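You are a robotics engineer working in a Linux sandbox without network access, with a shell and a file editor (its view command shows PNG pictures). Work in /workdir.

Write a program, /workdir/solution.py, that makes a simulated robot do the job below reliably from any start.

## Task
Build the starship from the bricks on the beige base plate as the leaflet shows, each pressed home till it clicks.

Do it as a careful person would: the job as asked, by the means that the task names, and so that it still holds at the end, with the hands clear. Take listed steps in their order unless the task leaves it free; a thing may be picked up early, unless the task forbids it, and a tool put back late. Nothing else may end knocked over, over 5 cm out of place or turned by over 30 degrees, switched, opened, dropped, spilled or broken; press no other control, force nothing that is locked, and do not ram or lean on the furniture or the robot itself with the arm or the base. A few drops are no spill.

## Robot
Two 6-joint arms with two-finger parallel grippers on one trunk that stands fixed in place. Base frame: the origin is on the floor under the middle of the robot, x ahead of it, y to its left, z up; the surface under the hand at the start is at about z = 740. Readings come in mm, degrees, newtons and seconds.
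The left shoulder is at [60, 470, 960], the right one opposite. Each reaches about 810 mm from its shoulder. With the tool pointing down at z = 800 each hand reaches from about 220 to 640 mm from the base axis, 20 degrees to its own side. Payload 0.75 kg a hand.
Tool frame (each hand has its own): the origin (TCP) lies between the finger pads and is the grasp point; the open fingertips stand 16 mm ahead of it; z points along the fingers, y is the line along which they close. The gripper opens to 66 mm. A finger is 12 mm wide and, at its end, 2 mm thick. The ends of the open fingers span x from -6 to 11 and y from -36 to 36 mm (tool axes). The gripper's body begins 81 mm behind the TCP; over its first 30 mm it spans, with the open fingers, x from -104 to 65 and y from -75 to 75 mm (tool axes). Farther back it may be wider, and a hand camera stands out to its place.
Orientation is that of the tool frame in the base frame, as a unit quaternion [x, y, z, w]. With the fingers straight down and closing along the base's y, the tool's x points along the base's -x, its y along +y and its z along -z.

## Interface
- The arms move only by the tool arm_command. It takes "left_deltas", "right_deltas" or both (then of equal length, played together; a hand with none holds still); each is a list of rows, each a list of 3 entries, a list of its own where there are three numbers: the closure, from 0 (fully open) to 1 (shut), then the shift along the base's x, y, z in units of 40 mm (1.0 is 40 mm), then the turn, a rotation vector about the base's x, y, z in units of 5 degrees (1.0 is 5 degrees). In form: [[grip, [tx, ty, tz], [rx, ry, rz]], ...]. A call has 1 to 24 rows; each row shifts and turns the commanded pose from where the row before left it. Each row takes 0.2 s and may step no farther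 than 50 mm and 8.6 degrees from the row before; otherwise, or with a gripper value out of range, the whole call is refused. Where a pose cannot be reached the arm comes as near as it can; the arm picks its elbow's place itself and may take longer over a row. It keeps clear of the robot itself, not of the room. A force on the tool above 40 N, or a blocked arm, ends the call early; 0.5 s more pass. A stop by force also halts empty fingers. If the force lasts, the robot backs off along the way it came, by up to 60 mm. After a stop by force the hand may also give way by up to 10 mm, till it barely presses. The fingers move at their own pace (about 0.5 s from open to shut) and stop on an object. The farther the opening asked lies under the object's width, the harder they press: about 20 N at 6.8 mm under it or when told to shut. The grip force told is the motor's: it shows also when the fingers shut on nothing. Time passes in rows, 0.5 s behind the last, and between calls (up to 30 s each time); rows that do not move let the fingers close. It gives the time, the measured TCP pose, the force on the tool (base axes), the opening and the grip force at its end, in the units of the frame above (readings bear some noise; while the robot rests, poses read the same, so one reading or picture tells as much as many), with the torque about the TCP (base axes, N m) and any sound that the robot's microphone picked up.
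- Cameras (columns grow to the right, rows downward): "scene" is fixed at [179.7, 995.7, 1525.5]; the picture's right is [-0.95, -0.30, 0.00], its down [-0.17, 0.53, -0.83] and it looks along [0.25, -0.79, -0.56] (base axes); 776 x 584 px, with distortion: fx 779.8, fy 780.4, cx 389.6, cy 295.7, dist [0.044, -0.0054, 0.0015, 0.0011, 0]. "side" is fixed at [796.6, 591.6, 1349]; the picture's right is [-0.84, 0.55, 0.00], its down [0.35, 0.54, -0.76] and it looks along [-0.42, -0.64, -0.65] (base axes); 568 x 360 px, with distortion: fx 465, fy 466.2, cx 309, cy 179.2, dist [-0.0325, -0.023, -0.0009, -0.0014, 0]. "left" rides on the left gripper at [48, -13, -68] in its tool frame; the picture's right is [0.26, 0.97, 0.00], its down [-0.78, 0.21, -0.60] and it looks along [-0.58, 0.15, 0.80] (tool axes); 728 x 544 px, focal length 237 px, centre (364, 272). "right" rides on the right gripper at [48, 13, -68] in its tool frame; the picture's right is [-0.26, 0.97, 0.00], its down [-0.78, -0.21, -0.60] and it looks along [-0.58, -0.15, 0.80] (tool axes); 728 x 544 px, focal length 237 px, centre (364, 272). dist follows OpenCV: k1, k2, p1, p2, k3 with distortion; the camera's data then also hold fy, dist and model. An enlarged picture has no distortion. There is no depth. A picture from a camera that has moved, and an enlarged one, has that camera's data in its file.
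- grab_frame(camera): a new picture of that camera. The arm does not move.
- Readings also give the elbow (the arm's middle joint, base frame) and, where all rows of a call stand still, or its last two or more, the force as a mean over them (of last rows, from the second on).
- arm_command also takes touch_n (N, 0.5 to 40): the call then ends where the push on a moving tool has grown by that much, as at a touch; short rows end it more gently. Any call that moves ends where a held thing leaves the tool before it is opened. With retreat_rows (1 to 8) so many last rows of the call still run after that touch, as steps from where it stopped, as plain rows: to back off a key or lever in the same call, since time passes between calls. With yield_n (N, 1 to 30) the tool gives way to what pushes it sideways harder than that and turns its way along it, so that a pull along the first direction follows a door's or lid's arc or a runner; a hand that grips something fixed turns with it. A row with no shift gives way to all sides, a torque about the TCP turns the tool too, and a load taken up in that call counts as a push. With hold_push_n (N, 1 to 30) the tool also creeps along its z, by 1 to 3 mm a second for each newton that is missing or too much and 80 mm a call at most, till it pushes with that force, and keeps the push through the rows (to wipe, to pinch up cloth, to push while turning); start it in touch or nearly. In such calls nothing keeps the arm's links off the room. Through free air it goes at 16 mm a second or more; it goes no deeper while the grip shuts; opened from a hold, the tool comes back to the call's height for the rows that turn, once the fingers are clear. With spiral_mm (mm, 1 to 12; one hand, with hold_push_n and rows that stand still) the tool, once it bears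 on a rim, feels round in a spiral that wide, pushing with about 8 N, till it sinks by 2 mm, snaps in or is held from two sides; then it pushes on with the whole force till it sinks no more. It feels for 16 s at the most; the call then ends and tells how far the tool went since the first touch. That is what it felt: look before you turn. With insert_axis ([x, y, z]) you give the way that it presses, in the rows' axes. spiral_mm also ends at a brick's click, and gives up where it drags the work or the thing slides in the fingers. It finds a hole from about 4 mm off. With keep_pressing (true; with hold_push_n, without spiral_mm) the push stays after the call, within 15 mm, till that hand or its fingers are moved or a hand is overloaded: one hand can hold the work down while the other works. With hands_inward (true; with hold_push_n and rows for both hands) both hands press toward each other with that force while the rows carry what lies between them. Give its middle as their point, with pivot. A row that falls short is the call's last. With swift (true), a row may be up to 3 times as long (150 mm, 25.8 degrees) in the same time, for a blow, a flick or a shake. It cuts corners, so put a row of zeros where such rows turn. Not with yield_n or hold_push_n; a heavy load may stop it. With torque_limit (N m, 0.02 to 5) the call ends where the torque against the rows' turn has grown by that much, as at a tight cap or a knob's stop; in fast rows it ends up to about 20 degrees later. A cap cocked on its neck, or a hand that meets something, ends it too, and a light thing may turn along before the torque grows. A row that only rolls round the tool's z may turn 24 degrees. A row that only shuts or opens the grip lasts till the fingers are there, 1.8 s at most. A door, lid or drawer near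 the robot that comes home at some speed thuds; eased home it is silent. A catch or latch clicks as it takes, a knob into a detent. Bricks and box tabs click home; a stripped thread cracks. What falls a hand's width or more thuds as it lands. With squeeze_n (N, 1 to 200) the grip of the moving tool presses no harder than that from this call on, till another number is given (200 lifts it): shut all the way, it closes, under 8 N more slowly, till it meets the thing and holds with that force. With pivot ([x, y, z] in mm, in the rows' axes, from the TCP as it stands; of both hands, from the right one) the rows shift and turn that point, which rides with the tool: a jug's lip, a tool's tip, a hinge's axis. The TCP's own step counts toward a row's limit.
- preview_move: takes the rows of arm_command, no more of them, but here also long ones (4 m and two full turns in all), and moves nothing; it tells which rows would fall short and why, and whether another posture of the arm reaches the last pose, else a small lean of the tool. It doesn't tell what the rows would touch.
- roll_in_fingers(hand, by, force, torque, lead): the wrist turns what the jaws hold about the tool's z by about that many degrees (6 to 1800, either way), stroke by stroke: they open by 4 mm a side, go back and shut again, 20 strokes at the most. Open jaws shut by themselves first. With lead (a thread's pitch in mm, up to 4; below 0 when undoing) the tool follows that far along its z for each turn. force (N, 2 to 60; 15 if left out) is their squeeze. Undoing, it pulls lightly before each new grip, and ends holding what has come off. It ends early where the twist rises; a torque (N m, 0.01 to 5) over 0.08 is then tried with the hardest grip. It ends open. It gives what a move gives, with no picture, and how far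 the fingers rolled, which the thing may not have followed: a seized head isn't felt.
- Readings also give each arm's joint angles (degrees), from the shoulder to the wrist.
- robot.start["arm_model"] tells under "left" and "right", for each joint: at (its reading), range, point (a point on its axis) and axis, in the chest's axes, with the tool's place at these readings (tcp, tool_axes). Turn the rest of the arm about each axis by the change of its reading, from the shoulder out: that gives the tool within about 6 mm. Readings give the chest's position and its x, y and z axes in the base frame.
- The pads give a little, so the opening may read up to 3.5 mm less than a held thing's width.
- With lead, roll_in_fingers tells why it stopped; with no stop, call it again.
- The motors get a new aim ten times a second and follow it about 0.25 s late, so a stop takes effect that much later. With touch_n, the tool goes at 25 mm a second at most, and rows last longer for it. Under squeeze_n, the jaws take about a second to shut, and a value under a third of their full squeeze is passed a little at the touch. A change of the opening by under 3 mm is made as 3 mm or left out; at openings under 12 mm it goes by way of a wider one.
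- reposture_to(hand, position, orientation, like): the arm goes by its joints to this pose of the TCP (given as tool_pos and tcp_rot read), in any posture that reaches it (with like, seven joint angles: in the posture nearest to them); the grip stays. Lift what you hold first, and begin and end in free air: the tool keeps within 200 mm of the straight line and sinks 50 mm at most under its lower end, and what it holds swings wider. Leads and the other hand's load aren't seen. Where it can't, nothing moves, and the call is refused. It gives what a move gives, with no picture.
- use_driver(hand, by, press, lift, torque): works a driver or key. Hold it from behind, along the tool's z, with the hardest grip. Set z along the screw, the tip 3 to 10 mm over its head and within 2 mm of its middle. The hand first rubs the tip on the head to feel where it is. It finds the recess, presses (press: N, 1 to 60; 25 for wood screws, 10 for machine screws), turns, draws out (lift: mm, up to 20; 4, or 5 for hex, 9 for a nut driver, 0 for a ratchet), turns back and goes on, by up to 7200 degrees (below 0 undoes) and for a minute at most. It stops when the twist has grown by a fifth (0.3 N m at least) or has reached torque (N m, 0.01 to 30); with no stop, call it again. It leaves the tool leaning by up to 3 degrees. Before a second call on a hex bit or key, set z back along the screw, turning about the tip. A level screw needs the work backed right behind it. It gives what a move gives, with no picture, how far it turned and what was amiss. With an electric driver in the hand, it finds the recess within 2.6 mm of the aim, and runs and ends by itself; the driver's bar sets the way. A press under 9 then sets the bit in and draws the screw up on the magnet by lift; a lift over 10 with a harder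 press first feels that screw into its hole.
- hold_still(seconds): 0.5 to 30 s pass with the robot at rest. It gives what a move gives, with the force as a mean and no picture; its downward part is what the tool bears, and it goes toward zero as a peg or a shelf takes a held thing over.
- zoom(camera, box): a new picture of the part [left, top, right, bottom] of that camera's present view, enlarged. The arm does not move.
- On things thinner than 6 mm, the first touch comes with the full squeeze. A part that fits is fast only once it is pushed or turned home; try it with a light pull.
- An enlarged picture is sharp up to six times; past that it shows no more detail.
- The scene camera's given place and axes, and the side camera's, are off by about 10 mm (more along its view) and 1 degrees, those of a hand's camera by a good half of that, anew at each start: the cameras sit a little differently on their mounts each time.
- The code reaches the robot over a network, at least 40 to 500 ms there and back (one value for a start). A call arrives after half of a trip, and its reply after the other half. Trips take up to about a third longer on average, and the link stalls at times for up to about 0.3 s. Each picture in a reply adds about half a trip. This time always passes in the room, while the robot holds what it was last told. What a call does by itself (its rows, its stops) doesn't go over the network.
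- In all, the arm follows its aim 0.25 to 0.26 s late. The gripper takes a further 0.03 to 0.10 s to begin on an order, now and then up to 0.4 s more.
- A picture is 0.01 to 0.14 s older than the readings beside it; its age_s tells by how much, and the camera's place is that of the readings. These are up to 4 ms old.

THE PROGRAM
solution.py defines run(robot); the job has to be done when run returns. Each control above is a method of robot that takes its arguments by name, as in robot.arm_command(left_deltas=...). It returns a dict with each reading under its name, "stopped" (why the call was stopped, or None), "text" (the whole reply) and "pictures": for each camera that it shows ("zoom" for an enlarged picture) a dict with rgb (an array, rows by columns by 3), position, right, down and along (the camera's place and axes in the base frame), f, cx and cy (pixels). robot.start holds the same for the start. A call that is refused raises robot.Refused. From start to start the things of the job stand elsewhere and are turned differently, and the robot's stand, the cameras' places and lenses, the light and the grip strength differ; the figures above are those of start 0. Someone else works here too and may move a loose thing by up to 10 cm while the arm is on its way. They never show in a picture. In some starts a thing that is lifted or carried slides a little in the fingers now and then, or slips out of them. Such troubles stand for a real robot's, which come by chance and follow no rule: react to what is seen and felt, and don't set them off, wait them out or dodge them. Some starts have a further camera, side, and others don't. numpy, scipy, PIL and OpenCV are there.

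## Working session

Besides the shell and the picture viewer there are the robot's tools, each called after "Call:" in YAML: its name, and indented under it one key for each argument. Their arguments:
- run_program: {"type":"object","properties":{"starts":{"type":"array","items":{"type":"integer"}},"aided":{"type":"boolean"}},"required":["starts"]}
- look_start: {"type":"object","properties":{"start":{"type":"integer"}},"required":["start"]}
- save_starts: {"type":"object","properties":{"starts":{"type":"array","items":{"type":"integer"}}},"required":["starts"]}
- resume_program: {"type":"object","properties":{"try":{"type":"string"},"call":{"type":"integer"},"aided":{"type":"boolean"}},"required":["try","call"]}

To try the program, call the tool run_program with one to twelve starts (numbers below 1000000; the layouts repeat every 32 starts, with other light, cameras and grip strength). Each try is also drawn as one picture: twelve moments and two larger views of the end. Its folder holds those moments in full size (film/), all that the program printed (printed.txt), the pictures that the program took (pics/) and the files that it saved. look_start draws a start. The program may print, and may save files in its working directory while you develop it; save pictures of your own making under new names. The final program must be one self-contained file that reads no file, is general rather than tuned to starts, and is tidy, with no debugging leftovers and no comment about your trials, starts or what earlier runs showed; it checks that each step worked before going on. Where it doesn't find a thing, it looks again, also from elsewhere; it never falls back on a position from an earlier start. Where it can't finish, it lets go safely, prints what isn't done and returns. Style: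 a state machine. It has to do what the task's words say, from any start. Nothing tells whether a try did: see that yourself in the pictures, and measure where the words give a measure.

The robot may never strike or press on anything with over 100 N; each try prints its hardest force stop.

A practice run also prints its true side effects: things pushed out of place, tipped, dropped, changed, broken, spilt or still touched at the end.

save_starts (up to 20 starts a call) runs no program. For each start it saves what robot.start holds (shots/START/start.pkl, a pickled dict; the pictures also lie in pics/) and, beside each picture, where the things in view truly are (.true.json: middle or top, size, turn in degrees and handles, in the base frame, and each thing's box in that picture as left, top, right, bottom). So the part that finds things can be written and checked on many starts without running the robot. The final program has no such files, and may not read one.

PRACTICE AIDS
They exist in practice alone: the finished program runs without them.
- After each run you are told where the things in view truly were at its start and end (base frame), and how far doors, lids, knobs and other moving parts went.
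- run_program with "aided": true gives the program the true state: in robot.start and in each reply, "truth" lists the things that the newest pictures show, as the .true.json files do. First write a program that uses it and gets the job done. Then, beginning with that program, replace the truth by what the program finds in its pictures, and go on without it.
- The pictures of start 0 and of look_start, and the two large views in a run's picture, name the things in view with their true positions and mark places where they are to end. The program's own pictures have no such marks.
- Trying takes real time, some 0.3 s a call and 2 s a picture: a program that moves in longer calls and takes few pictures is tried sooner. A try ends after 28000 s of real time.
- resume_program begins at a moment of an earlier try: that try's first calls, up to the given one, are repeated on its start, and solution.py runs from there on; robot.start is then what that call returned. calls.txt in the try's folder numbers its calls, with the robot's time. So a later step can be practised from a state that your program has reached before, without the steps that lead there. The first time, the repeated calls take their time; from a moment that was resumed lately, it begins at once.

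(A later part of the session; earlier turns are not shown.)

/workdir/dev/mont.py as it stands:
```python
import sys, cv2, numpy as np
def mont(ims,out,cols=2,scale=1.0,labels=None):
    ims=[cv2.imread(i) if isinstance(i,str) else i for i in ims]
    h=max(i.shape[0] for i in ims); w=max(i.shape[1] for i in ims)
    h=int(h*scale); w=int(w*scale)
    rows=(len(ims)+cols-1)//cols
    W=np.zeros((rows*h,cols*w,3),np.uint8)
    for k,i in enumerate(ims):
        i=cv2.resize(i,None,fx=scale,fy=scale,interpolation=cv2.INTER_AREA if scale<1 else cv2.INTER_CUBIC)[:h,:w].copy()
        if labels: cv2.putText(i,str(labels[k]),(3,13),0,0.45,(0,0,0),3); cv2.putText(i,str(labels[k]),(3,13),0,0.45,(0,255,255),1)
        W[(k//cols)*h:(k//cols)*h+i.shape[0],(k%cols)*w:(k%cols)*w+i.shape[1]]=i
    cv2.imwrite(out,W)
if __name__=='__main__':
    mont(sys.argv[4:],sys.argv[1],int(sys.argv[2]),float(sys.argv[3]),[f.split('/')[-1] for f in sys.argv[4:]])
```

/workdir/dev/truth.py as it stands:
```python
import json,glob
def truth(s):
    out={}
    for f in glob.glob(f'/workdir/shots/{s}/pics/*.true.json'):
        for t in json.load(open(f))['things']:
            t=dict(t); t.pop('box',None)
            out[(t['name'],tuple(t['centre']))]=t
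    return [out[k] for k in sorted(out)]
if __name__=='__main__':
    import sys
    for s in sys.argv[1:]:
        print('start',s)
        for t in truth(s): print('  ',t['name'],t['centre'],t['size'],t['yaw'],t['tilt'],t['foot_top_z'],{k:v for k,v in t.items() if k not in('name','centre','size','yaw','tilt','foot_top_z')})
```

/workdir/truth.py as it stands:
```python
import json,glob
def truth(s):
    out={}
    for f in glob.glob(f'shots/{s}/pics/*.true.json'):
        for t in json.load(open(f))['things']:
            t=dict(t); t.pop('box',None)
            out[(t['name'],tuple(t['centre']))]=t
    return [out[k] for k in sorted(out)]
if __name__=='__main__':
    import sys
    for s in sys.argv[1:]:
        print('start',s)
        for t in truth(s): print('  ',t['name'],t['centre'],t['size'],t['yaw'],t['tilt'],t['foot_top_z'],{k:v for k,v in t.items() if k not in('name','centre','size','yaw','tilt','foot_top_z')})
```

```bash
cd /workdir; cat src/e_finding.py; cat dev/common1.py
```

```text
# ---------------------------------------------------------------------------
# Finding the plate and the bricks
# ---------------------------------------------------------------------------

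TABLE_Z, BOARD_Z = 740.0, 749.0
PLATE_Z = BOARD_Z + PLATE_THICKNESS
PLATE_CORNERS = box_corners((-62, -62, 0), (62, 62, 10))


def from_above(picture, low, high, height, scale):
    """A map of the part of a level plane between two corners; columns run along x and rows along y."""
    size = tuple(int(n) for n in np.subtract(high, low) * scale)
    eye = np.r_[low, height - 1000.0]
    flat = Picture(np.zeros((size[1], size[0], 3), np.float32), 1000.0 * scale, (0, 0), pose(None, eye))
    grid = flat.on_level(np.dstack(np.meshgrid(np.arange(size[0]), np.arange(size[1]))), height)
    pixels = np.float32(picture.project(grid))
    flat.rgb = cv2.remap(np.float32(picture.rgb), pixels, None, cv2.INTER_LINEAR, borderMode=cv2.BORDER_REPLICATE)
    flat.free = cv2.remap(picture.free, pixels, None, cv2.INTER_NEAREST)
    return flat


def disc(diameter):
    return cv2.getStructuringElement(cv2.MORPH_ELLIPSE, (int(diameter) | 1,) * 2)


def spot_plate(picture):
    """The plate's rough pose, as the large bright patch on the green board; None if there is none."""
    flat = from_above(picture, (200, -500), (800, 500), PLATE_Z, 1.0)
    red, green, blue = cv2.split(cv2.GaussianBlur(flat.rgb, (0, 0), 1.5))
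    board = np.uint8((green > 1.12 * red + 3) & (green > blue) & (flat.free > 0))
    board = cv2.morphologyEx(board, cv2.MORPH_OPEN, disc(9))
    if not board.any():
        return None
    within = cv2.fillConvexPoly(np.zeros_like(board), cv2.convexHull(cv2.findNonZero(board)), 1)
    patch = within & flat.free & np.uint8((red > 0.9 * green) & (red > 1.1 * blue) & (red > 90))
    patch = cv2.morphologyEx(cv2.morphologyEx(patch, cv2.MORPH_CLOSE, disc(5)), cv2.MORPH_OPEN, disc(35))
    outlines = cv2.findContours(patch, cv2.RETR_EXTERNAL, cv2.CHAIN_APPROX_NONE)[0]
    for outline in sorted(outlines, key=lambda o: abs(cv2.contourArea(o) - 4 * PLATE_HALF ** 2))[:1]:
        middle, sides, angle = cv2.minAreaRect(outline)
        if 80 < min(sides) and max(sides) < 150:
            return pose(turn(Z * angle), flat.on_level(middle, PLATE_Z))
    return None


def swung(view, where, shift):
    """The pose swung about the eye, so that it moves by so many pixels in the view."""
    rotation = turn_onto(view.ray(view.centre), view.ray(view.centre + shift))
    return pose(rotation, view.eye - rotation @ view.eye) @ where


def fit_plate(picture, parts, guess, blockers=()):
    """Fits the plate, with what is built on it, from a guess within 2 mm or a whole stud off."""
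    loose = [20] * 3 + [4] * 3
    fit = fit_pose(picture, parts, guess, loose, [2.5, 1.5, 1.0], blockers)
    for _ in range(3):
        others = [rate_pose(picture, parts, fit.pose @ pose(None, (PITCH * a, PITCH * b, 0)), blockers, 0.5)
                  for a, b in ((0, 0), (1, 0), (-1, 0), (0, 1), (0, -1))]
        best = max(others, key=lambda other: other.score)
        fit = fit_pose(picture, parts, best.pose, loose, [1.0, 0.6, 0.4], blockers)
        if best is others[0]:
            break
    return fit


def search_plate(picture, parts, guess, reach, blockers=()):
    """Finds the plate within so many mm, and about a third as many degrees, of a guess."""
    scale = 1.6
    view = picture.aimed(guess[:3, 3], 85 + reach, scale)
    maps, found = EdgeMaps(view, 3, int(reach * scale)), []
    for yaw, lift in itertools.product(np.arange(-int(reach / 8), int(reach / 8) + 1) * 2.5, (-0.3, 0, 0.3)):
        where = nudged(guess, np.r_[lift * reach * unit(view.eye - guess[:3, 3]), 0, 0, yaw])
        points, tangents, weights, detail, _ = visible_edges(view.unmasked(), parts, where, details=False)
        score, shift = maps.best_shift(apply(where, points), tangents @ where[:3, :3].T, weights)
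        found.append((score, swung(view, where, shift)))
    best = Fit(guess)
    for _, where in sorted(found, key=lambda entry: -entry[0])[:3]:
        where = fit_pose(picture, parts, where, [20] * 3 + [4] * 3, [4, 2.5, 1.5], blockers, details=False).pose
        best = max(best, fit_plate(picture, parts, where, blockers), key=lambda fit: fit.score)
        if best.share > 0.6 and best.outline > 0.7:
            break
    return best


def resting_downs(shape):
    """The directions, in a brick's frame, that point down when it rests on a level surface; upright first."""
    downs = [-Z, Z, Y]
    if shape.form == "slope":
        downs += [-Y, -X, unit((HEIGHT - LIP + 0.6, 0, (shape.length - 1) * PITCH))]
    elif shape.length > 2:
        downs.append(X)
    return downs


def rotations_of(shape, downs, step=10):
    for down in downs:
        full = 360 // shape.symmetry if abs(down[2]) > 0.999 else 360
        for yaw in range(0, full, step):
            yield turn(Z * yaw) @ turn_onto(down, -Z)


def match_bricks(picture, spot, reach, trials, keep=4):
    """Tries (shape, rotation) pairs within reach of a spot, and fits the best; returns (shape, fit) pairs."""
    scale = min(2.5, picture.scale_at(spot))
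    view = picture.aimed(spot, 30 + reach, scale)
    maps, found = EdgeMaps(view, 2, int(reach * scale)), []
    for shape, rotation in trials:
        where = pose(rotation, spot)
        points, tangents, weights, _ = shape.edges(apply(inverse(where), view.eye))
        score, shift = maps.best_shift(apply(where, points), tangents @ rotation.T, weights)
        found.append((score, shape, where, shift))
    found.sort(key=lambda entry: -entry[0])
    fine = picture.aimed(spot, 32 + reach, min(6.0, picture.scale_at(spot)))
    results, counts = [], {}
    for _, shape, where, shift in found:
        counts[shape] = counts.get(shape, 0) + 1
        if counts[shape] <= keep:
            results.append((shape, fit_pose(fine, [(shape, np.eye(4))], swung(view, where, shift),
                                            [6] * 3 + [5] * 3, [1.8, 1.2, 0.8, 0.5, 0.4])))
    return sorted(results, key=lambda result: -result[1].score)


def calibrate_joints(arms, views, plate):
    """Sets the arms' joint offsets so that all views (arm, joints, plate as seen) agree on one level plate.

    Returns the plate's pose and each view's misfit in mm.
    """
    def plate_of(values):
        return pose(turn(Z * values[-1]), (*values[-3:-1], PLATE_Z))

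    def misfits(values):
        rows = []
        for arm, joints, seen in views:
            offsets = values[6 * arms.index(arm):][:6]
            rows.append(difference(arm.chain.tool(joints + offsets) @ arm.mount @ seen, plate_of(values)))
        return np.array(rows) * [1, 1, 1, 3, 3, 3]

    start = np.r_[np.ravel([arm.offsets for arm in arms]), plate[:2, 3], heading_of(plate[:3, 0])]
    values = least_squares(lambda v: np.r_[misfits(v).ravel(), v[:-3] / 2.5], start, loss="soft_l1", f_scale=2.0).x
    for k, arm in enumerate(arms):
        arm.offsets = values[6 * k:6 * k + 6]
    return plate_of(values), np.linalg.norm(misfits(values), axis=1)

def viewing_pose(arm, point, swing, tilt, distance, ahead=18.0):
    heading = arm.chain.bearing(point) + swing
    while True:
        rotation = tool_rotation(heading, tilt)
        sight = rotation @ turn(-Y * ahead) @ Z
        tool = pose(rotation, point - distance * sight - rotation @ arm.mount[:3, 3])
        if arm.chain.stretch(tool) < MAX_STRETCH - 10 or tilt > 50: return tool
        tilt += 3

def park(arm): arm.swing(pose(tool_rotation(0), [300, 400 * arm.sign, 980]))

def calibrate(robot):
    arms = [Arm(robot, s) for s in ('left', 'right')]
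    for a in arms:
        park(a); TAG[0] = 'finger'; f = a.calibrate_camera(); log(a.side, 'finger', round(f.share, 2), difference(a.mount, a.told_mount))
    views, plate, parts = [], None, [(PLATE, np.eye(4))]
    for a in arms:
        a.set_opening(66); a.swing(pose(tool_rotation(-30 * a.sign, 10), [430, 100 * a.sign, 1030])); a.move_fingers(66)
        TAG[0] = 'over'; g = spot_plate(a.zoom([0, 0, 728, 544]))
        log('spot', g[:3, 3], heading_of(g[:3, 0]))
        if plate is not None: g = max((g @ pose(turn(Z * k * 90)) for k in range(4)), key=lambda p: p[:3, 0] @ plate[:3, 0])
        plate = g
        for k, (swing, tilt, dist) in enumerate(((0, 0, 290), (-40, 10, 210), (40, 10, 210), (0, 30, 240), (0, -10, 180))):
            a.swing(viewing_pose(a, plate[:3, 3], swing, tilt, dist)); a.send([np.zeros(6)] * 2)
            TAG[0] = 'plate'; p = a.look(apply(plate, PLATE_CORNERS * (1.3 if k < 2 else 1.1))); t = time.time()
            f = search_plate(p, parts, plate, 40 if k < 2 else 20); t1 = time.time() - t
            if f.share > 0.5:
                views.append((a, a.joints.copy(), inverse(p.camera) @ f.pose))
                d = difference(f.pose, plate); plate, mis = calibrate_joints(arms, views, plate)
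                log('view', round(f.share, 2), round(f.outline, 2), d, 'mis', mis, a.offsets, 't %.1f %.1f' % (t1, time.time() - t - t1))
            else: log('bad view', f.share, f.outline)
        park(a)
    t = [t for t in a.reply['truth'] if 'base' in t['name']][0]
    log('plate', plate[:3, 3], heading_of(plate[:3, 0]) % 90, t['centre'], t['yaw'] % 90)
    return arms, plate

def shape_of(name):
    if 'round' in name: return SHAPES['round']
    return SHAPES['2x%d' % {'two': 2, 'three': 3, 'four': 4, 'six': 6}[name.split('-by-')[1].split()[0]] + (' slope' if 'slope' in name else '')]

def grip_pose(tilt, height=3.0):
    """tool in the brick's frame"""
    R = tool_rotation(0, tilt)
    tips = np.array([[x, 0, TIP] for x in TIP_X]) @ R.T
    return pose(R, [-tips[:, 0].mean(), 0, -HEIGHT / 2 + height - tips[:, 2].min()])

def facing(p, heading, sym):
    return max((p @ pose(turn(Z * k * 360 / sym)) for k in range(sym)), key=lambda q: np.cos(np.radians(heading_of(q[:3, 0]) - heading)))


TIPS = np.array([2.8, 0, TIP])
def settle(a, T, tol, point=TIPS, rounds=8):
    m = []
    for k in range(rounds + 1):
        m.append(np.linalg.norm(a.miss(T, point) / tol))
        if m[-1] < 1 or k == rounds: break
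        a.trim(T, point, np.array(tol))
    log('  settle', np.array(m).round(1), a.miss(T, point))
def state(a, tag):
    log('  ' + tag, 'F', a.reading('force'), 'M', a.reading('ft_torque'), 'w', a.opening, a.reading('grip_force'), 't', a.reply['time'])

def pick(a, t, tilt):
    shape = shape_of(t['name']); spot = np.array(t['centre'], float)
    b = facing(pose(turn(Z * t['yaw']), spot), a.chain.bearing(spot), max(2, shape.symmetry)); G = grip_pose(tilt)
    a.swing(shifted(b @ G, [0, 0, 90])); a.set_opening(40); a.glide(shifted(b @ G, [0, 0, 30]), pause=2)
    TAG[0] = 'brick'; p = a.look(spot + box_corners([-35, -35, -5], [35, 35, 5])); t0 = time.time()
    _, f = match_bricks(p, spot, 12, [(shape, r) for r in rotations_of(shape, [-Z])])[0]
    p.meta.update(shape=shape.form + str(shape.length), fit=f.pose)
    log('brick', t['name'], 'share %.2f %.2f' % (f.share, f.outline), f.pose[:3, 3] - spot, 'tilt %.1f' % angle_between(f.pose[:3, 2], Z), 't %.1f' % (time.time() - t0))
    if f.share < 0.45: return None
    found = pose(turn_onto(f.pose[:3, 2], Z) @ f.pose[:3, :3], f.pose[:3, 3])
    b = facing(found, heading_of(b[:3, 0]), max(2, shape.symmetry))
    a.set_opening(28); a.glide(shifted(b @ G, [0, 0, 12])); a.glide(shifted(b @ G, [0, 0, 1]), stride=5); settle(a, b @ G, [1.5, 1.5, 1, 2, 2, 3])
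    held = inverse(a.tool) @ found
    a.move_fingers(0); state(a, 'gripped')
    a.glide(shifted(b @ G, [0, 0, 90]))
    return shape, held

def in_hand(a, p, shape, held):
    f = fit_pose(p.unmasked(), [(shape, np.eye(4))], a.tool @ held, [3] * 3 + [4] * 3, [2, 1.2, .8, .5, .4, .3], a.fingers())
    new = inverse(a.tool) @ f.pose
    log('  in hand %.2f %.2f' % (f.share, f.outline), difference(new, held))
    p.meta.update(shape=shape.form + str(shape.length), fit=f.pose)
    return new


def observe(a, shape, held, plate, parts, cell, tag, radius=40):
    TAG[0] = 'place'
    p = a.look(np.vstack([apply(plate @ cell, box_corners([-radius, -radius, -5], [radius * .6, radius, -5])), apply(a.tool @ held, shape.corners * 1.2)]))
    h = fit_pose(p.unmasked(), [(shape, np.eye(4))], a.tool @ held, [3] * 3 + [4] * 3, [2, 1.2, .8, .5, .4, .3], a.fingers())
    new = inverse(a.tool) @ h.pose; block = [(shape, h.pose, 1.0)]
    if radius > 50: f = search_plate(p, parts, plate, 20, block)
    else: f = max((fit_pose(p, parts, shifted(plate, d), [5] * 3 + [3] * 3, [2, 1.2, .8, .5, .4], block) for d in ([0, 0, 0], [2, 0, 0], [-2, 0, 0], [0, 2, 0], [0, -2, 0])), key=lambda f: f.score)
    p.meta.update(shape=shape.form + str(shape.length), fit=h.pose, plate=f.pose)
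    log('  %s %.2f %.2f' % (tag, h.share, f.share), 'slip', difference(new, held)[:3], 'plate', difference(f.pose, plate)[[0, 1, 2, 5]], 'off', difference(inverse(f.pose) @ h.pose, cell), 'F', a.reading('force'))
    return new, f.pose

def run(robot):
    try: experiment(robot)
    finally: dump()
```

```bash
cd /workdir; cat dev/exp11.py; cat dev/trace.py; cat dev/env.py
```

```text
def carry(a, shift, stride=2.0, pause=1):
    n = max(1, round(np.linalg.norm(shift) / stride))
    a.aim = a.chain.solve(shifted(a.chain.tool(a.aim), shift), a.aim)
    return a.send([np.r_[shift, 0, 0, 0] / n] * n + [np.zeros(6)] * pause)

def rub(a, point, shift, yaw, amp, beats=6):
    T0 = a.chain.tool(a.aim) @ pose(None, point); aims = [a.aim]
    angles = [0.8, 1, -0.6, -1] * (beats - 1) + [0.3, 0]
    for k, s in enumerate(angles):
        part = min(1, (k + 1) / 8)
        aims.append(a.chain.solve(nudged(T0, np.r_[part * shift, 0, 0, amp * s + part * yaw]) @ pose(None, -point), aims[-1]))
    return a.play(np.array(aims[1:]))

class Lost(Exception): pass
LAST = {}
def watch(a, shape, held, plate, parts, cell, tag):
    TAG[0] = 'place'
    p = a.look(np.vstack([apply(plate @ cell, box_corners([-40, -40, -5], [25, 40, -5])), apply(a.tool @ held, shape.corners * 1.2)]))
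    h = fit_pose(p.unmasked(), [(shape, np.eye(4))], a.tool @ held, [3] * 3 + [4] * 3, [2, 1.2, .8, .5, .4, .3], a.fingers())
    new = inverse(a.tool) @ h.pose; block = [(shape, h.pose, 1.0)]
    for d in ([0, 0, 0], [2.5, 0, 0], [-2.5, 0, 0], [0, 2.5, 0], [0, -2.5, 0]):
        f = fit_pose(p, parts, shifted(plate, d), [5] * 3 + [3] * 3, [2, 1.2, .8, .5, .4], block)
        if f.share > .55: break
    else: f = search_plate(p, parts, plate, 12, block)
    p.meta.update(shape=shape.form + str(shape.length), fit=h.pose, plate=f.pose, cell=cell, what=tag)
    rel = inverse(f.pose) @ h.pose; ref = [0, 0, -HEIGHT / 2]; off = apply(rel, ref) - apply(cell, ref)
    RT = turn(-Z * a.chain.bearing(plate[:3, 3])); spot = apply(cell, ref); at = apply(h.pose, ref)
    log('  %-6s %.2f %.2f' % (tag, h.share, f.share), 'slip %.1f' % np.linalg.norm(difference(new, held)[:3]), 'hand', (RT @ (at - LAST.get('at', at)))[:2], 'pl', (RT @ (apply(f.pose, spot) - apply(plate, spot)))[:2], '%.1f' % difference(f.pose, plate)[5],
        'off', RT @ f.pose[:3, :3] @ off, 'rot', difference(rel, cell)[3:].round(1), 'Fz', a.reading('force')[2])
    LAST['at'] = at
    if min(f.share, h.share) < 0.4: raise Lost
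    return new, f.pose, np.r_[f.pose[:3, :3] @ off, difference(rel, cell)[3:]]

def experiment(robot):
    arms, plate = calibrate(robot)
    a = min(arms, key=lambda a: np.linalg.norm(plate[:3, 3] - a.chain.shoulder))
    plate = facing(plate, a.chain.bearing(plate[:3, 3]), 4)
    parts = [(PLATE, np.eye(4))]
    todo = [t for t in a.reply['truth'] if 'base' not in t['name'] and t['tilt'] == 0]
    cells = [(24, -32), (24, 0), (24, 32), (-24, -32), (-24, 0), (-24, 32)]
    n = 0; done = set()
    for t in todo:
        if n >= 4: break
        shape = shape_of(t['name']); spot = np.array(t['centre'], float)
        if shape.length == 6 or t['name'] in done: continue
        cell = pose(None, (cells[n][0] + 4 * (shape.length % 2), cells[n][1], HEIGHT / 2))
        b = facing(pose(turn(Z * t['yaw']), spot), a.chain.bearing(spot), max(2, shape.symmetry))
        tilts = [k for k in range(0, 30, 5) if max(a.chain.stretch(w @ grip_pose(k)) for w in (b, plate @ cell)) < MAX_STRETCH - 12]
        if not tilts or spot[0] > 580: continue
        amp = (4, 2.5, 6, 4)[n]
        log('==== tilt', tilts[0], 'amp', amp); got = pick(a, t, tilts[0])
        if got is None: a.glide(shifted(a.tool, [0, 0, 60])); continue
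        shape, held = got; n += 1; done.add(t['name'])
        if held[0, 0] > 0: cell = cell @ pose(turn(Z * 180))
        goal = lambda lift: plate @ shifted(cell, [0, 0, 1.7 + lift]) @ inverse(held)
        a.swing(goal(90)); a.glide(goal(40))
        held, plate = observe(a, shape, held, plate, parts, cell, 'high', 65)
        point = apply(held, [0, 0, -HEIGHT / 2]); seated = False
        try:
            a.glide(goal(12), stride=6, pause=1)
            held, plate, off = watch(a, shape, held, plate, parts, cell, 'hover')
            a.glide(goal(-2.5), stride=3, pause=1, learn=False)
            held, plate, off = watch(a, shape, held, plate, parts, cell, 'LAND')
            for attempt in range(12):
                if np.linalg.norm(off[:2]) < 0.35 and attempt: break
                rub(a, point, np.r_[-off[:2], -1.5 * (off[2] > 2.2)], -off[5], amp)
                held, plate, off = watch(a, shape, held, plate, parts, cell, 'rub')
            for F in (12, 18, 24, 30, 34):
                if np.linalg.norm(off[:2]) > 0.9: break
                a.push([0, 0, -F], point); click = 'click' in a.reply['text']
                old = held
                held, plate, off = watch(a, shape, held, plate, parts, cell, 'push%d' % F)
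                if click or np.linalg.norm(difference(old, held)[:3]) > 1: break
        except Lost: log('LOST')
        where = a.tool @ held
        a.push([0, 0, 0], point); a.move_fingers(26)
        a.glide(shifted(a.tool, [0, 0, 40]), learn=False)
        TAG[0] = 'after'; p = a.look(apply(plate, PLATE_CORNERS))
        f = fit_pose(p, [(shape, np.eye(4))], where, [3] * 3 + [4] * 3, [2, 1.2, .8, .5, .4, .3])
        g = search_plate(p, parts, plate, 16, [(shape, f.pose, 1.0)]); plate = g.pose
        p.meta.update(shape=shape.form + str(shape.length), fit=f.pose, plate=plate)
        log('  after %.2f %.2f' % (f.share, g.share), difference(inverse(plate) @ f.pose, cell))
        parts.append((shape, inverse(plate) @ f.pose))
        a.send([[0, 0, 30, 0, 0, 0]] * 2)
        if g.share < 0.45: break

# ---- development only: logging ----
import pickle, time
np.set_printoptions(precision=2, suppress=True, linewidth=170)
LOG = open('log.txt', 'w'); PICS = []; T0 = time.time()
def log(*a):
    print('[%d]' % CALLS[0], *a, file=LOG); LOG.flush()
CALLS = [0]
_zoom, _note = Arm.zoom, Arm.note
def zoom(self, box):
    p = _zoom(self, box); CALLS[0] += 1
    PICS.append(dict(n=CALLS[0], side=self.side, focal=p.focal, centre=p.centre, camera=p.camera, tool=self.tool, opening=self.opening,
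                     joints=self.joints.copy(), offsets=self.offsets.copy(), mount=self.mount.copy(), tag=TAG[0], truth=self.reply.get('truth')))
    p.meta = PICS[-1]
    return p
def note(self, reply):
    if reply is not self.robot.start: CALLS[0] += 1
    _note(self, reply)
    extra = {k: v for k, v in reply.items() if not k.startswith(('left', 'right', 'chest', 'text', 'time', 'truth', 'pictures', 'arm_model')) and v}
    if extra: log('   reply', extra)
Arm.zoom, Arm.note = zoom, note
TAG = ['']
MOVES = []
_follow = Arm.follow
def follow(self, path, **kw):
    start, aim0, st = self.joints.copy(), self.aim.copy(), self.slack.state.copy()
    r = _follow(self, path, **kw)
    MOVES.append(dict(n=CALLS[0], side=self.side, start=start, path=np.array(path), aim0=aim0, aim=self.aim.copy(), end=self.joints.copy(), kw=kw, ok=r, slack=st,
                      F=np.r_[self.reading('force'), self.reading('ft_torque')], elbow=self.reading('elbow')))
    return r
Arm.follow = follow
def dump():
    pickle.dump(PICS, open('pics.pkl', 'wb')); pickle.dump(MOVES, open('moves.pkl', 'wb'))
import glob, pickle, json, time, sys, os
for _f in sorted(glob.glob('/workdir/src/*.py')): exec(compile(open(_f).read(),_f,'exec'))
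from data import load
from mont import mont
from truth import truth
np.set_printoptions(precision=2,suppress=True,linewidth=170)
def campose(c):
    return pose(Rotation.from_matrix(np.array([c['right'],c['down'],c['along']]).T).as_matrix(),c['position'])
def pic_of(e):
    c=e['cam']; return Picture(cv2.imread(e['file'])[...,::-1].copy(),c['f'],(c['cx']-0.5,c['cy']-0.5),campose(c))
def reading(e):
    h=e['side']; return pose(Rotation.from_quat(e['last'][h+'_tcp_rot']).as_matrix(),e['last'][h+'_tool_pos'])
def draw(pic,parts,where,im=None,col=(255,0,255),blockers=(),gain=1):
    if im is None: im=np.clip(np.float32(pic.rgb[...,::-1])*gain,0,255).astype(np.uint8).copy()
    P=visible_edges(pic,parts,where,blockers)[0]
    for u in pic.project(apply(where,P)):
        x,y=np.round(u).astype(int)
        if 0<=x<im.shape[1] and 0<=y<im.shape[0]: im[y,x]=col; im[y,min(x+1,im.shape[1]-1)]=col
    return im
def run_pics(folder):
    metas=pickle.load(open(folder+'/pics.pkl','rb')); files=sorted(glob.glob(folder+'/pics/*_zoom.png'),key=lambda f:int(os.path.basename(f).split('_')[0]))
    for m,f in zip(metas,files): m['file']=f
    return metas
def picture_of(m):
    p=Picture(brightened(cv2.imread(m['file'])[...,::-1]),m['focal'],m['centre'],m['camera'])
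    for side in (-1,1):
        c=p.project(apply(m['tool'],finger_corners(m['opening'],side,45.0))); o=cv2.convexHull(np.int32(c.clip(-9999,9999)))
        cv2.fillConvexPoly(p.free,o,0); cv2.polylines(p.free,[o],True,0,int(p.focal/60)+1)
    return p
def fingers_of(m): return [(Solid(finger_corners(m['opening'],s,45.0),spacing=99),m['tool'],0.5) for s in (-1,1)]
def shape_named(n):
    return next(s for s in SHAPES.values() if s.form+str(s.length)==n)
```

View /workdir/start0/pics/000_scene.png

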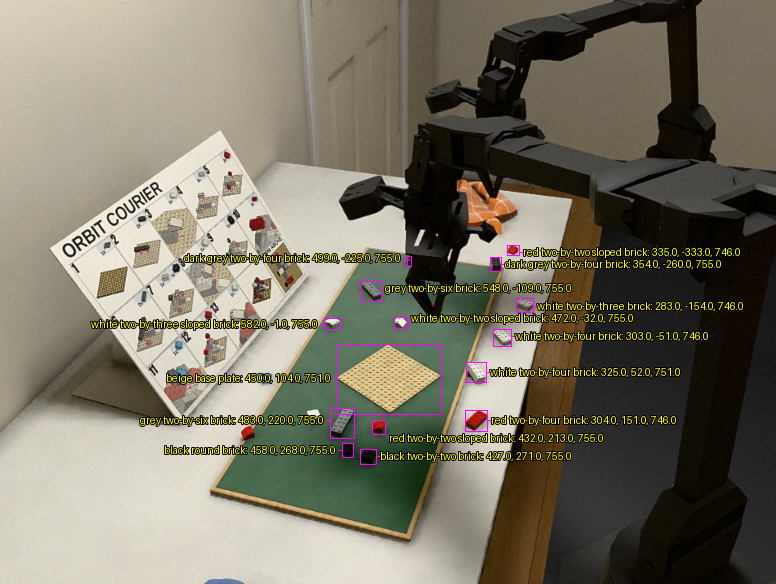

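View /workdir/leaflet.png

```text
read_image /workdir/leaflet.png failed: ret.returncode=1, ret.stderr=b'convert: the picture is 4200x2970 pixels; each side may be at most 4096\n'
```

```bash
cd /workdir; cat dev/data.py dev/mont.py dev/truth.py dev/v1.py dev/v2.py; ls runs | tr '\n' ' '; cat runs/020_start0/log.txt | cut -c1-190 | head -90
```

```text
import pickle, glob, cv2, numpy as np
def load(run):
    """log entries with their pictures"""
    import json
    fs=[f for f in sorted(glob.glob(run+'/pics/*.png')) if not f.split('/')[-1].startswith('000')]
    js={f:json.load(open(f[:-3]+'json')) for f in fs}
    out=[]
    for h in('left','right'):
        try: L=pickle.load(open(f'{run}/{h}_log.pkl','rb'))
        except FileNotFoundError: continue
        for e in L:
            c=e['cam']; e['side']=h
            m=[f for f,j in js.items() if np.allclose(j['position'],c['position']) and j['cx']==c['cx'] and j['cy']==c['cy'] and j['age_s']==c['age_s']]
            e['file']=m[0]; del js[m[0]]; out.append(e)
    return out
import sys, cv2, numpy as np
def mont(ims,out,cols=2,scale=1.0,labels=None):
    ims=[cv2.imread(i) if isinstance(i,str) else i for i in ims]
    h=max(i.shape[0] for i in ims); w=max(i.shape[1] for i in ims)
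    h=int(h*scale); w=int(w*scale)
    rows=(len(ims)+cols-1)//cols
    W=np.zeros((rows*h,cols*w,3),np.uint8)
    for k,i in enumerate(ims):
        i=cv2.resize(i,None,fx=scale,fy=scale,interpolation=cv2.INTER_AREA if scale<1 else cv2.INTER_CUBIC)[:h,:w].copy()
        if labels: cv2.putText(i,str(labels[k]),(3,13),0,0.45,(0,0,0),3); cv2.putText(i,str(labels[k]),(3,13),0,0.45,(0,255,255),1)
        W[(k//cols)*h:(k//cols)*h+i.shape[0],(k%cols)*w:(k%cols)*w+i.shape[1]]=i
    cv2.imwrite(out,W)
if __name__=='__main__':
    mont(sys.argv[4:],sys.argv[1],int(sys.argv[2]),float(sys.argv[3]),[f.split('/')[-1] for f in sys.argv[4:]])
import json,glob
def truth(s):
    out={}
    for f in glob.glob(f'/workdir/shots/{s}/pics/*.true.json'):
        for t in json.load(open(f))['things']:
            t=dict(t); t.pop('box',None)
            out[(t['name'],tuple(t['centre']))]=t
    return [out[k] for k in sorted(out)]
if __name__=='__main__':
    import sys
    for s in sys.argv[1:]:
        print('start',s)
        for t in truth(s): print('  ',t['name'],t['centre'],t['size'],t['yaw'],t['tilt'],t['foot_top_z'],{k:v for k,v in t.items() if k not in('name','centre','size','yaw','tilt','foot_top_z')})
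from env import *
ims=[]
for folder,ns in (('/workdir/runs/020_start6',(62,125,135)),('/workdir/runs/020_start0',(81,102,165))):
    for m in run_pics(folder):
        if m['n'] in ns:
            p=picture_of(m); im=draw(p.unmasked(),[(shape_named(m['shape']),np.eye(4))],m['fit'],blockers=fingers_of(m)); im=draw(p,[(PLATE,np.eye(4))],m['plate'],im,(255,0,0),[(shape_named(m['shape']),m['fit'],1)]); ims.append(im)
cv2.imwrite('/tmp/v.png',cv2.resize(np.vstack([np.hstack(ims[:3]),np.hstack(ims[3:])]),None,fx=0.85,fy=0.85,interpolation=cv2.INTER_AREA))
from env import *
for folder in sorted(glob.glob('/workdir/runs/015_*')+glob.glob('/workdir/runs/020_*')):
    last=None; rows=[]
    for m in run_pics(folder):
        if m.get('what') not in('LAND','push30','push24','push22','push26'): continue
        p0=picture_of(m); sh=shape_named(m['shape']); raw=cv2.imread(m['file'])[...,::-1]
        u=p0.project(apply(m['fit'],[-4 if sh.form=='slope' else 0,0,4.8])).astype(int); col=raw[u[1]-3:u[1]+4,u[0]-3:u[0]+4].mean((0,1)).round()
        key=(m['shape'],m['what'][0],tuple(m['cell'][:2,3]))
        if key==last: continue
        last=key; out=[]
        for g in (0.7,1.0,1.4):
            p=Picture(np.float32(255*(raw/255)**g),p0.focal,p0.centre,p0.camera,p0.free)
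            h=fit_pose(p.unmasked(),[(sh,np.eye(4))],m['fit'],[3]*3+[4]*3,[.8,.5,.4,.3,.3],fingers_of(m))
            f=fit_pose(p,[(PLATE,np.eye(4))],m['plate'],[5]*3+[3]*3,[.8,.5,.4],[(sh,h.pose,1.0)])
            off=apply(inverse(f.pose)@h.pose,[0,0,-4.8])-apply(m['cell'],[0,0,-4.8])
            out.append('%.2f %.2f [%5.2f %5.2f %5.2f]'%(h.share,f.share,*off))
        print(folder[-7:],m['n'],m['shape'],m['what'],col,' | '.join(out))
003_start6 004_start6 005_start12 005_start6 005_start7 006_start0 006_start1 006_start11 006_start13 006_start15 006_start17 006_start18 006_start2 006_start21 006_start26 006_start31 006_start9 007_start13 007_start6 007_start7 008_start0 008_start13 008_start6 009_start0 009_start10 009_start7 010_start0 011_start0 011_start13 011_start6 012_start0 012_start6 012_start7 013_start6 014_start13 014_start6 015_start0 015_start13 015_start6 016_start0 016_start6 016_start7 017_start0 017_start6 018_start0 018_start6 019_start6 020_start0 020_start6 [3] left finger 0.94 [ 0.21 -7.67  1.97 -0.25 -0.67 -0.07]
[6] right finger 0.97 [ 1.21  3.09 -5.46 -0.02 -0.22 -0.26]
[9] spot [449.26 118.   752.2 ] 60.59280776977539
[12] view 0.72 0.81 [-4.11 -5.26 -1.68  1.68  1.58 -0.11] mis [0.13] [ 0.    0.36 -0.53  0.29 -2.08  0.01] t 0.6 0.1
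[15] view 0.73 0.9 [-0.33  1.31  0.27 -0.05 -0.71 -0.06] mis [1.07 0.83] [-0.    0.56 -0.85  0.39 -1.71  1.26] t 0.6 0.1
[18] view 0.74 0.83 [ 0.09 -0.57  0.94  0.16 -0.1   0.06] mis [1.28 0.69 0.64] [-0.    0.42 -0.55  0.48 -1.87  1.42] t 0.4 0.0
[21] view 0.85 0.95 [ 0.11 -0.93  0.72  0.45 -0.39  0.09] mis [1.63 0.46 0.57 0.85] [ 0.    0.19 -0.12  0.51 -2.04  2.14] t 0.4 0.1
[24] view 0.78 0.97 [ 0.39  0.11 -0.23 -0.33  0.47  0.04] mis [1.55 0.51 0.71 1.01 1.39] [ 0.    0.19 -0.13  0.41 -2.05  2.44] t 0.3 0.1
[28] spot [431.4 122.3 752.2] 63.43495178222657
[31] view 0.78 0.85 [  7.48 -12.23   2.53   1.87   2.67   1.26] mis [1.59 0.54 0.78 0.99 1.31 0.4 ] [ 0.52  0.56 -0.47 -3.72  0.03  2.17] t 0.6 0.4
[34] view 0.79 0.76 [ 0.21 -1.28 -0.16  0.13  0.15  0.13] mis [1.59 0.54 0.78 0.99 1.3  0.37 0.57] [ 0.68  0.63 -0.62 -3.92  0.19  2.46] t 0.6 0.1
[37] view 0.85 0.89 [-1.55 -0.24 -0.35  0.01  0.01  0.08] mis [1.62 0.55 0.81 1.   1.27 0.6  0.83 0.82] [ 0.61  0.42 -0.23 -3.83 -0.03  2.37] t 0.4 0.1
[40] view 0.85 0.94 [-0.03  0.03  0.32  0.1   0.02  0.03] mis [1.63 0.56 0.83 1.02 1.25 0.59 0.82 0.82 0.32] [ 0.61  0.41 -0.21 -3.84 -0.02  2.34] t 0.4 0.1
[43] view 0.84 0.98 [ 0.1   0.1  -0.23  0.08  0.02  0.03] mis [1.63 0.56 0.83 1.02 1.25 0.54 0.81 0.85 0.32 0.31] [ 0.61  0.4  -0.2  -3.84 -0.01  2.33] t 0.3 0.1
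[44] plate [454.72  99.09 752.2 ] 62.96933168662699 [450.0, 104.0, 751.0] 63.0
[44] ==== tilt 0 amp 4
[47] brick white two-by-four brick share 0.92 0.95 [ 3.22 -5.06 -0.88] tilt 0.4 t 0.1
[50]   settle [4.9 0.6] [-0.35  0.72  0.09  0.67  0.26 -0.12]
[51]   gripped F [-1.3, 2.9, 0.2] M [-0.12, -0.1, -0.02] w 14.8 19.4 t 66.4
[55]   high 0.80 0.84 slip [ 0.2  -0.28 -0.42] plate [-0.32  0.23 -0.07 -0.07] off [-0.93 -1.32 42.98 -0.4  -0.1   0.12] F [1.3, -2.3, 1.0]
[57]   hover  0.83 0.86 slip 0.0 hand [0. 0.] pl [ 0.04 -0.02] 0.1 off [-2.1  -0.16 10.58] rot [ 0.1 -0.  -0. ] Fz 2.1
[59]   LAND   0.82 0.64 slip 0.0 hand [1.56 0.09] pl [-3.9  -2.54] 0.1 off [3.37 2.47 0.7 ] rot [-0.3  2.2 -0.4] Fz 7.1
[61]   rub    0.81 0.87 slip 0.2 hand [ 1.45 -3.38] pl [-0.12  0.12] -0.0 off [ 4.93 -1.01  1.61] rot [-0.1  0.4  0.7] Fz 6.1
[63]   rub    0.83 0.82 slip 0.1 hand [-5.01  1.18] pl [-2.45  0.09] 0.0 off [2.36 0.09 1.3 ] rot [ 0.   0.7 -0.4] Fz 7.3
[65]   rub    0.86 0.85 slip 0.0 hand [-2.16  0.28] pl [-1.06  0.08] -0.1 off [1.26 0.28 1.59] rot [-0.1  0.6  0.4] Fz 6.6
[67]   rub    0.82 0.85 slip 0.1 hand [ 0.24 -0.15] pl [0.27 0.11] -0.0 off [1.22 0.02 1.62] rot [-0.1  0.4  0.2] Fz 7.4
[69]   rub    0.84 0.85 slip 0.1 hand [-2.83 -0.54] pl [-1.66 -0.54] -0.8 off [0.06 0.01 1.15] rot [-0.1  0.9  0.1] Fz 5.1
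[71]   push12 0.82 0.86 slip 0.0 hand [0.18 0.29] pl [0.21 0.29] 0.0 off [0.03 0.01 1.14] rot [0.  1.1 0.1] Fz 13.9
[73]   push18 0.84 0.85 slip 0.0 hand [-0.08  0.05] pl [-0.1   0.06] -0.0 off [0.04 0.   1.04] rot [-0.1  1.   0. ] Fz 21.1
[75]   push24 0.84 0.84 slip 0.1 hand [-0.05  0.04] pl [-0.05  0.04] 0.0 off [0.04 0.   0.91] rot [-0.3  0.9 -0. ] Fz 26.1
[76]    reply {'heard': 'click'}
[77]   push30 0.84 0.84 slip 0.2 hand [-0.44  0.07] pl [-0.46  0.05] -0.0 off [ 0.06  0.03 -0.13] rot [-0.1  0.2  0. ] Fz 29.6
[81]   after 0.60 0.84 [-8.82 -0.17  0.94  0.78 -3.39 -0.47]
[82] ==== tilt 0 amp 2.5
[85] brick red two-by-two sloped brick share 0.75 0.73 [ 5.72 -4.2  -0.08] tilt 3.4 t 0.1
[87]   settle [0.8] [-0.35  0.79 -0.55  0.02  0.19 -0.02]
[88]   gripped F [-1.4, 0.8, 5.2] M [-0.02, -0.12, -0.04] w 14.8 20.0 t 125.1
[92]   high 0.63 0.79 slip [ 1.53 -1.47 -1.07] plate [0.28 0.15 0.26 0.05] off [-0.97 -2.9  40.72  1.43 -1.13  0.45] F [-0.5, 0.2, 2.2]
[94]   hover  0.77 0.80 slip 4.5 hand [ 4.98 32.84] pl [-0.07 -0.27] -0.1 off [ 3.4  -0.02 13.38] rot [-1.8  0.5 -0.3] Fz 1.6
[96]   LAND   0.71 0.77 slip 0.0 hand [-3.58  1.19] pl [0.01 0.16] 0.0 off [-0.18  1.02  1.73] rot [-0.2 -0.2 -0. ] Fz 7.4
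[98]   rub    0.75 0.78 slip 0.9 hand [ 1.56 -0.62] pl [ 1.26 -0.16] 0.1 off [0.11 0.57 1.68] rot [-0.6 -0.2  0.4] Fz 5.9
[100]   rub    0.73 0.77 slip 0.4 hand [ 0.25 -0.81] pl [ 0.28 -0.11] -0.1 off [ 0.08 -0.13  0.56] rot [-0.4 -0.6 -0.1] Fz 8.6
[102]   push12 0.67 0.77 slip 0.5 hand [0.54 0.31] pl [-0.05  0.09] 0.0 off [0.67 0.09 0.36] rot [-0.4 -4.3  0. ] Fz 11.1
[103]    reply {'heard': 'click'}
[104]   push18 0.65 0.77 slip 1.2 hand [0.29 0.01] pl [ 0.04 -0.14] 0.0 off [ 0.93  0.25 -0.3 ] rot [-0.4 -3.4 -0.2] Fz 18.4
[108]   after 0.59 0.79 [-0.69 -0.23  0.79 -0.21 -8.9  -0.21]
[109] ==== tilt 0 amp 6
[112] brick black two-by-two brick share 0.91 0.92 [ 6.85 -3.58 -2.02] tilt 0.1 t 0.1
[114]   settle [0.7] [-0.81 -0.51 -0.35  0.05  0.06  0.03]
[115]   gripped F [-3.8, 2.1, 2.0] M [-0.06, 0.06, 0.02] w 14.8 20.0 t 165.0
[119]   high 0.71 0.76 slip [-0.21  0.59  0.03] plate [-1.01  1.8   0.1  -0.  ] off [-1.69 -0.72 38.28  0.15  0.71 -0.01] F [-0.4, -0.7, 1.8]
[121]   hover  0.74 0.83 slip 0.1 hand [-10.36  31.31] pl [-0.09 -0.12] -0.1 off [-1.   -0.07 11.15] rot [0.2 0.6 0.2] Fz 1.6
[123]   LAND   0.73 0.82 slip 0.2 hand [1.12 0.4 ] pl [0.22 0.1 ] -0.0 off [-0.1   0.24  0.76] rot [-0.1 -0.4  0. ] Fz 3.5
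[126]   rub    0.72 0.82 slip 0.1 hand [-0.33 -0.29] pl [-0.35 -0.27] -0.3 off [-0.07  0.22 -0.32] rot [-0.3 -0.8  0.4] Fz 1.7
[128]   push12 0.74 0.82 slip 0.1 hand [-0.6  -0.28] pl [-0.57 -0.29] 0.0 off [-0.09  0.23 -0.4 ] rot [-0.2 -0.7  0.3] Fz 12.0
[130]   push18 0.72 0.82 slip 0.0 hand [0.24 0.23] pl [0.23 0.23] 0.0 off [-0.08  0.23 -0.4 ] rot [-0.2 -0.8  0.2] Fz 15.1
[131]    reply {'heard': 'click'}
[132]   push24 0.71 0.82 slip 0.5 hand [-0.43 -0.02] pl [-0.43 -0.02] -0.0 off [-0.07  0.24 -0.54] rot [ 0.3 -0.3  0.2] Fz 20.2
[136]   after 0.37 0.76 [ 6.24  0.23 -0.96  0.06  0.7   0.15]
[137] ==== tilt 0 amp 4
[140] brick black round brick share 0.75 0.76 [ 5.75 -5.44 -1.47] tilt 0.6 t 0.1
[142]   settle [0.3] [ 0.15 -0.14 -0.21 -0.04 -0.1   0.  ]
[143]   gripped F [-2.4, 0.6, 1.4] M [0.03, 0.17, -0.01] w 14.4 19.5 t 205.3
[147]   high 0.66 0.72 slip [0.31 0.21 1.43] plate [-0.09 -0.43  0.58  0.01] off [-1.9   0.69 39.38 -0.25  0.   -0.41] F [0.2, -0.6, 2.3]
[149]   hover  0.66 0.73 slip 0.1 hand [-32.66 -78.42] pl [-0.18  0.05] -0.1 off [ 0.82 -1.57 16.29] rot [ 0.  -0.8  0.6] Fz 1.5
[151]   LAND   0.63 0.69 slip 0.2 hand [-1.39  0.35] pl [ 0.03 -0.19] 0.0 off [-0.6  -1.02  0.79] rot [-0.7  0.8  0.1] Fz 2.2
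[153]   rub    0.71 0.72 slip 0.1 hand [2.85 0.57] pl [3.03 0.74] 0.1 off [-0.77 -1.19  0.73] rot [-0.3  0.3 -0.3] Fz 2.3
[155]   rub    0.65 0.69 slip 0.1 hand [0.87 0.81] pl [1.71 1.98] 0.1 off [-1.62 -2.35  0.79] rot [-0.3  0.2  0.2] Fz 4.7
[157]   rub    0.70 0.71 slip 0.0 hand [2.38 2.25] pl [1.46 1.53] 0.0 off [-0.71 -1.63  0.73] rot [-0.3  0.1  0.2] Fz 4.6
[159]   rub    0.70 0.71 slip 0.3 hand [-0.08  1.71] pl [-0.26 -0.26] 0.5 off [-0.53  0.35  0.13] rot [-0.4  0.3  0.6] Fz 2.3
[161]   rub    0.72 0.72 slip 0.1 hand [0.41 0.72] pl [0.34 0.74] -0.2 off [-0.46  0.33  0.23] rot [-0.3  0.5  0.8] Fz 4.3
[163]   rub    0.69 0.71 slip 0.0 hand [ 0.55 -0.28] pl [ 0.56 -0.29] -1.0 off [-0.48  0.33  0.15] rot [-0.4  0.4  0.8] Fz 2.4
[165]   rub    0.67 0.72 slip 0.1 hand [0.51 0.03] pl [ 0.51 -0.02] -0.8 off [-0.48  0.38  0.14] rot [-0.5  0.   0.4] Fz 1.8
[167]   rub    0.70 0.72 slip 0.0 hand [ 1.16 -0.26] pl [ 1.16 -0.28] -1.0 off [-0.48  0.39  0.11] rot [-0.4  0.3  0.9] Fz 2.3
[169]   rub    0.68 0.71 slip 0.0 hand [-0.65 -0.58] pl [-0.65 -0.57] -0.1 off [-0.48  0.38  0.16] rot [-0.5  0.7  0.4] Fz 2.2
[171]   rub    0.70 0.72 slip 0.1 hand [0.93 0.45] pl [0.89 0.47] -0.8 off [-0.44  0.35  0.21] rot [-0.3  0.3  0.9] Fz 4.4
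[173]   rub    0.72 0.72 slip 0.1 hand [ 1.18 -0.19] pl [ 1.18 -0.25] -1.1 off [-0.44  0.42  0.09] rot [-0.3  0.2  0.7] Fz 1.4
[175]   rub    0.68 0.71 slip 0.3 hand [-0.45  0.11] pl [-0.41  0.14] -2.5 off [-0.48  0.39  0.06] rot [-0.4  0.6  0.8] Fz 3.6
[177]   push12 0.66 0.71 slip 0.0 hand [-0.07  0.13] pl [-0.01  0.14] -0.0 off [-0.54  0.38  0.03] rot [-0.4  0.7  0.7] Fz 11.6
[178]    reply {'heard': 'click'}
[179]   push18 0.66 0.69 slip 0.9 hand [-0.42  0.04] pl [-0.44  0.02] 0.0 off [-0.52  0.4  -1.06] rot [-0.5  0.6  0.4] Fz 16.1
[183]   after 0.75 0.75 [-0.26  0.47 -1.23 -0.03 -0.03 -0.4 ]
```

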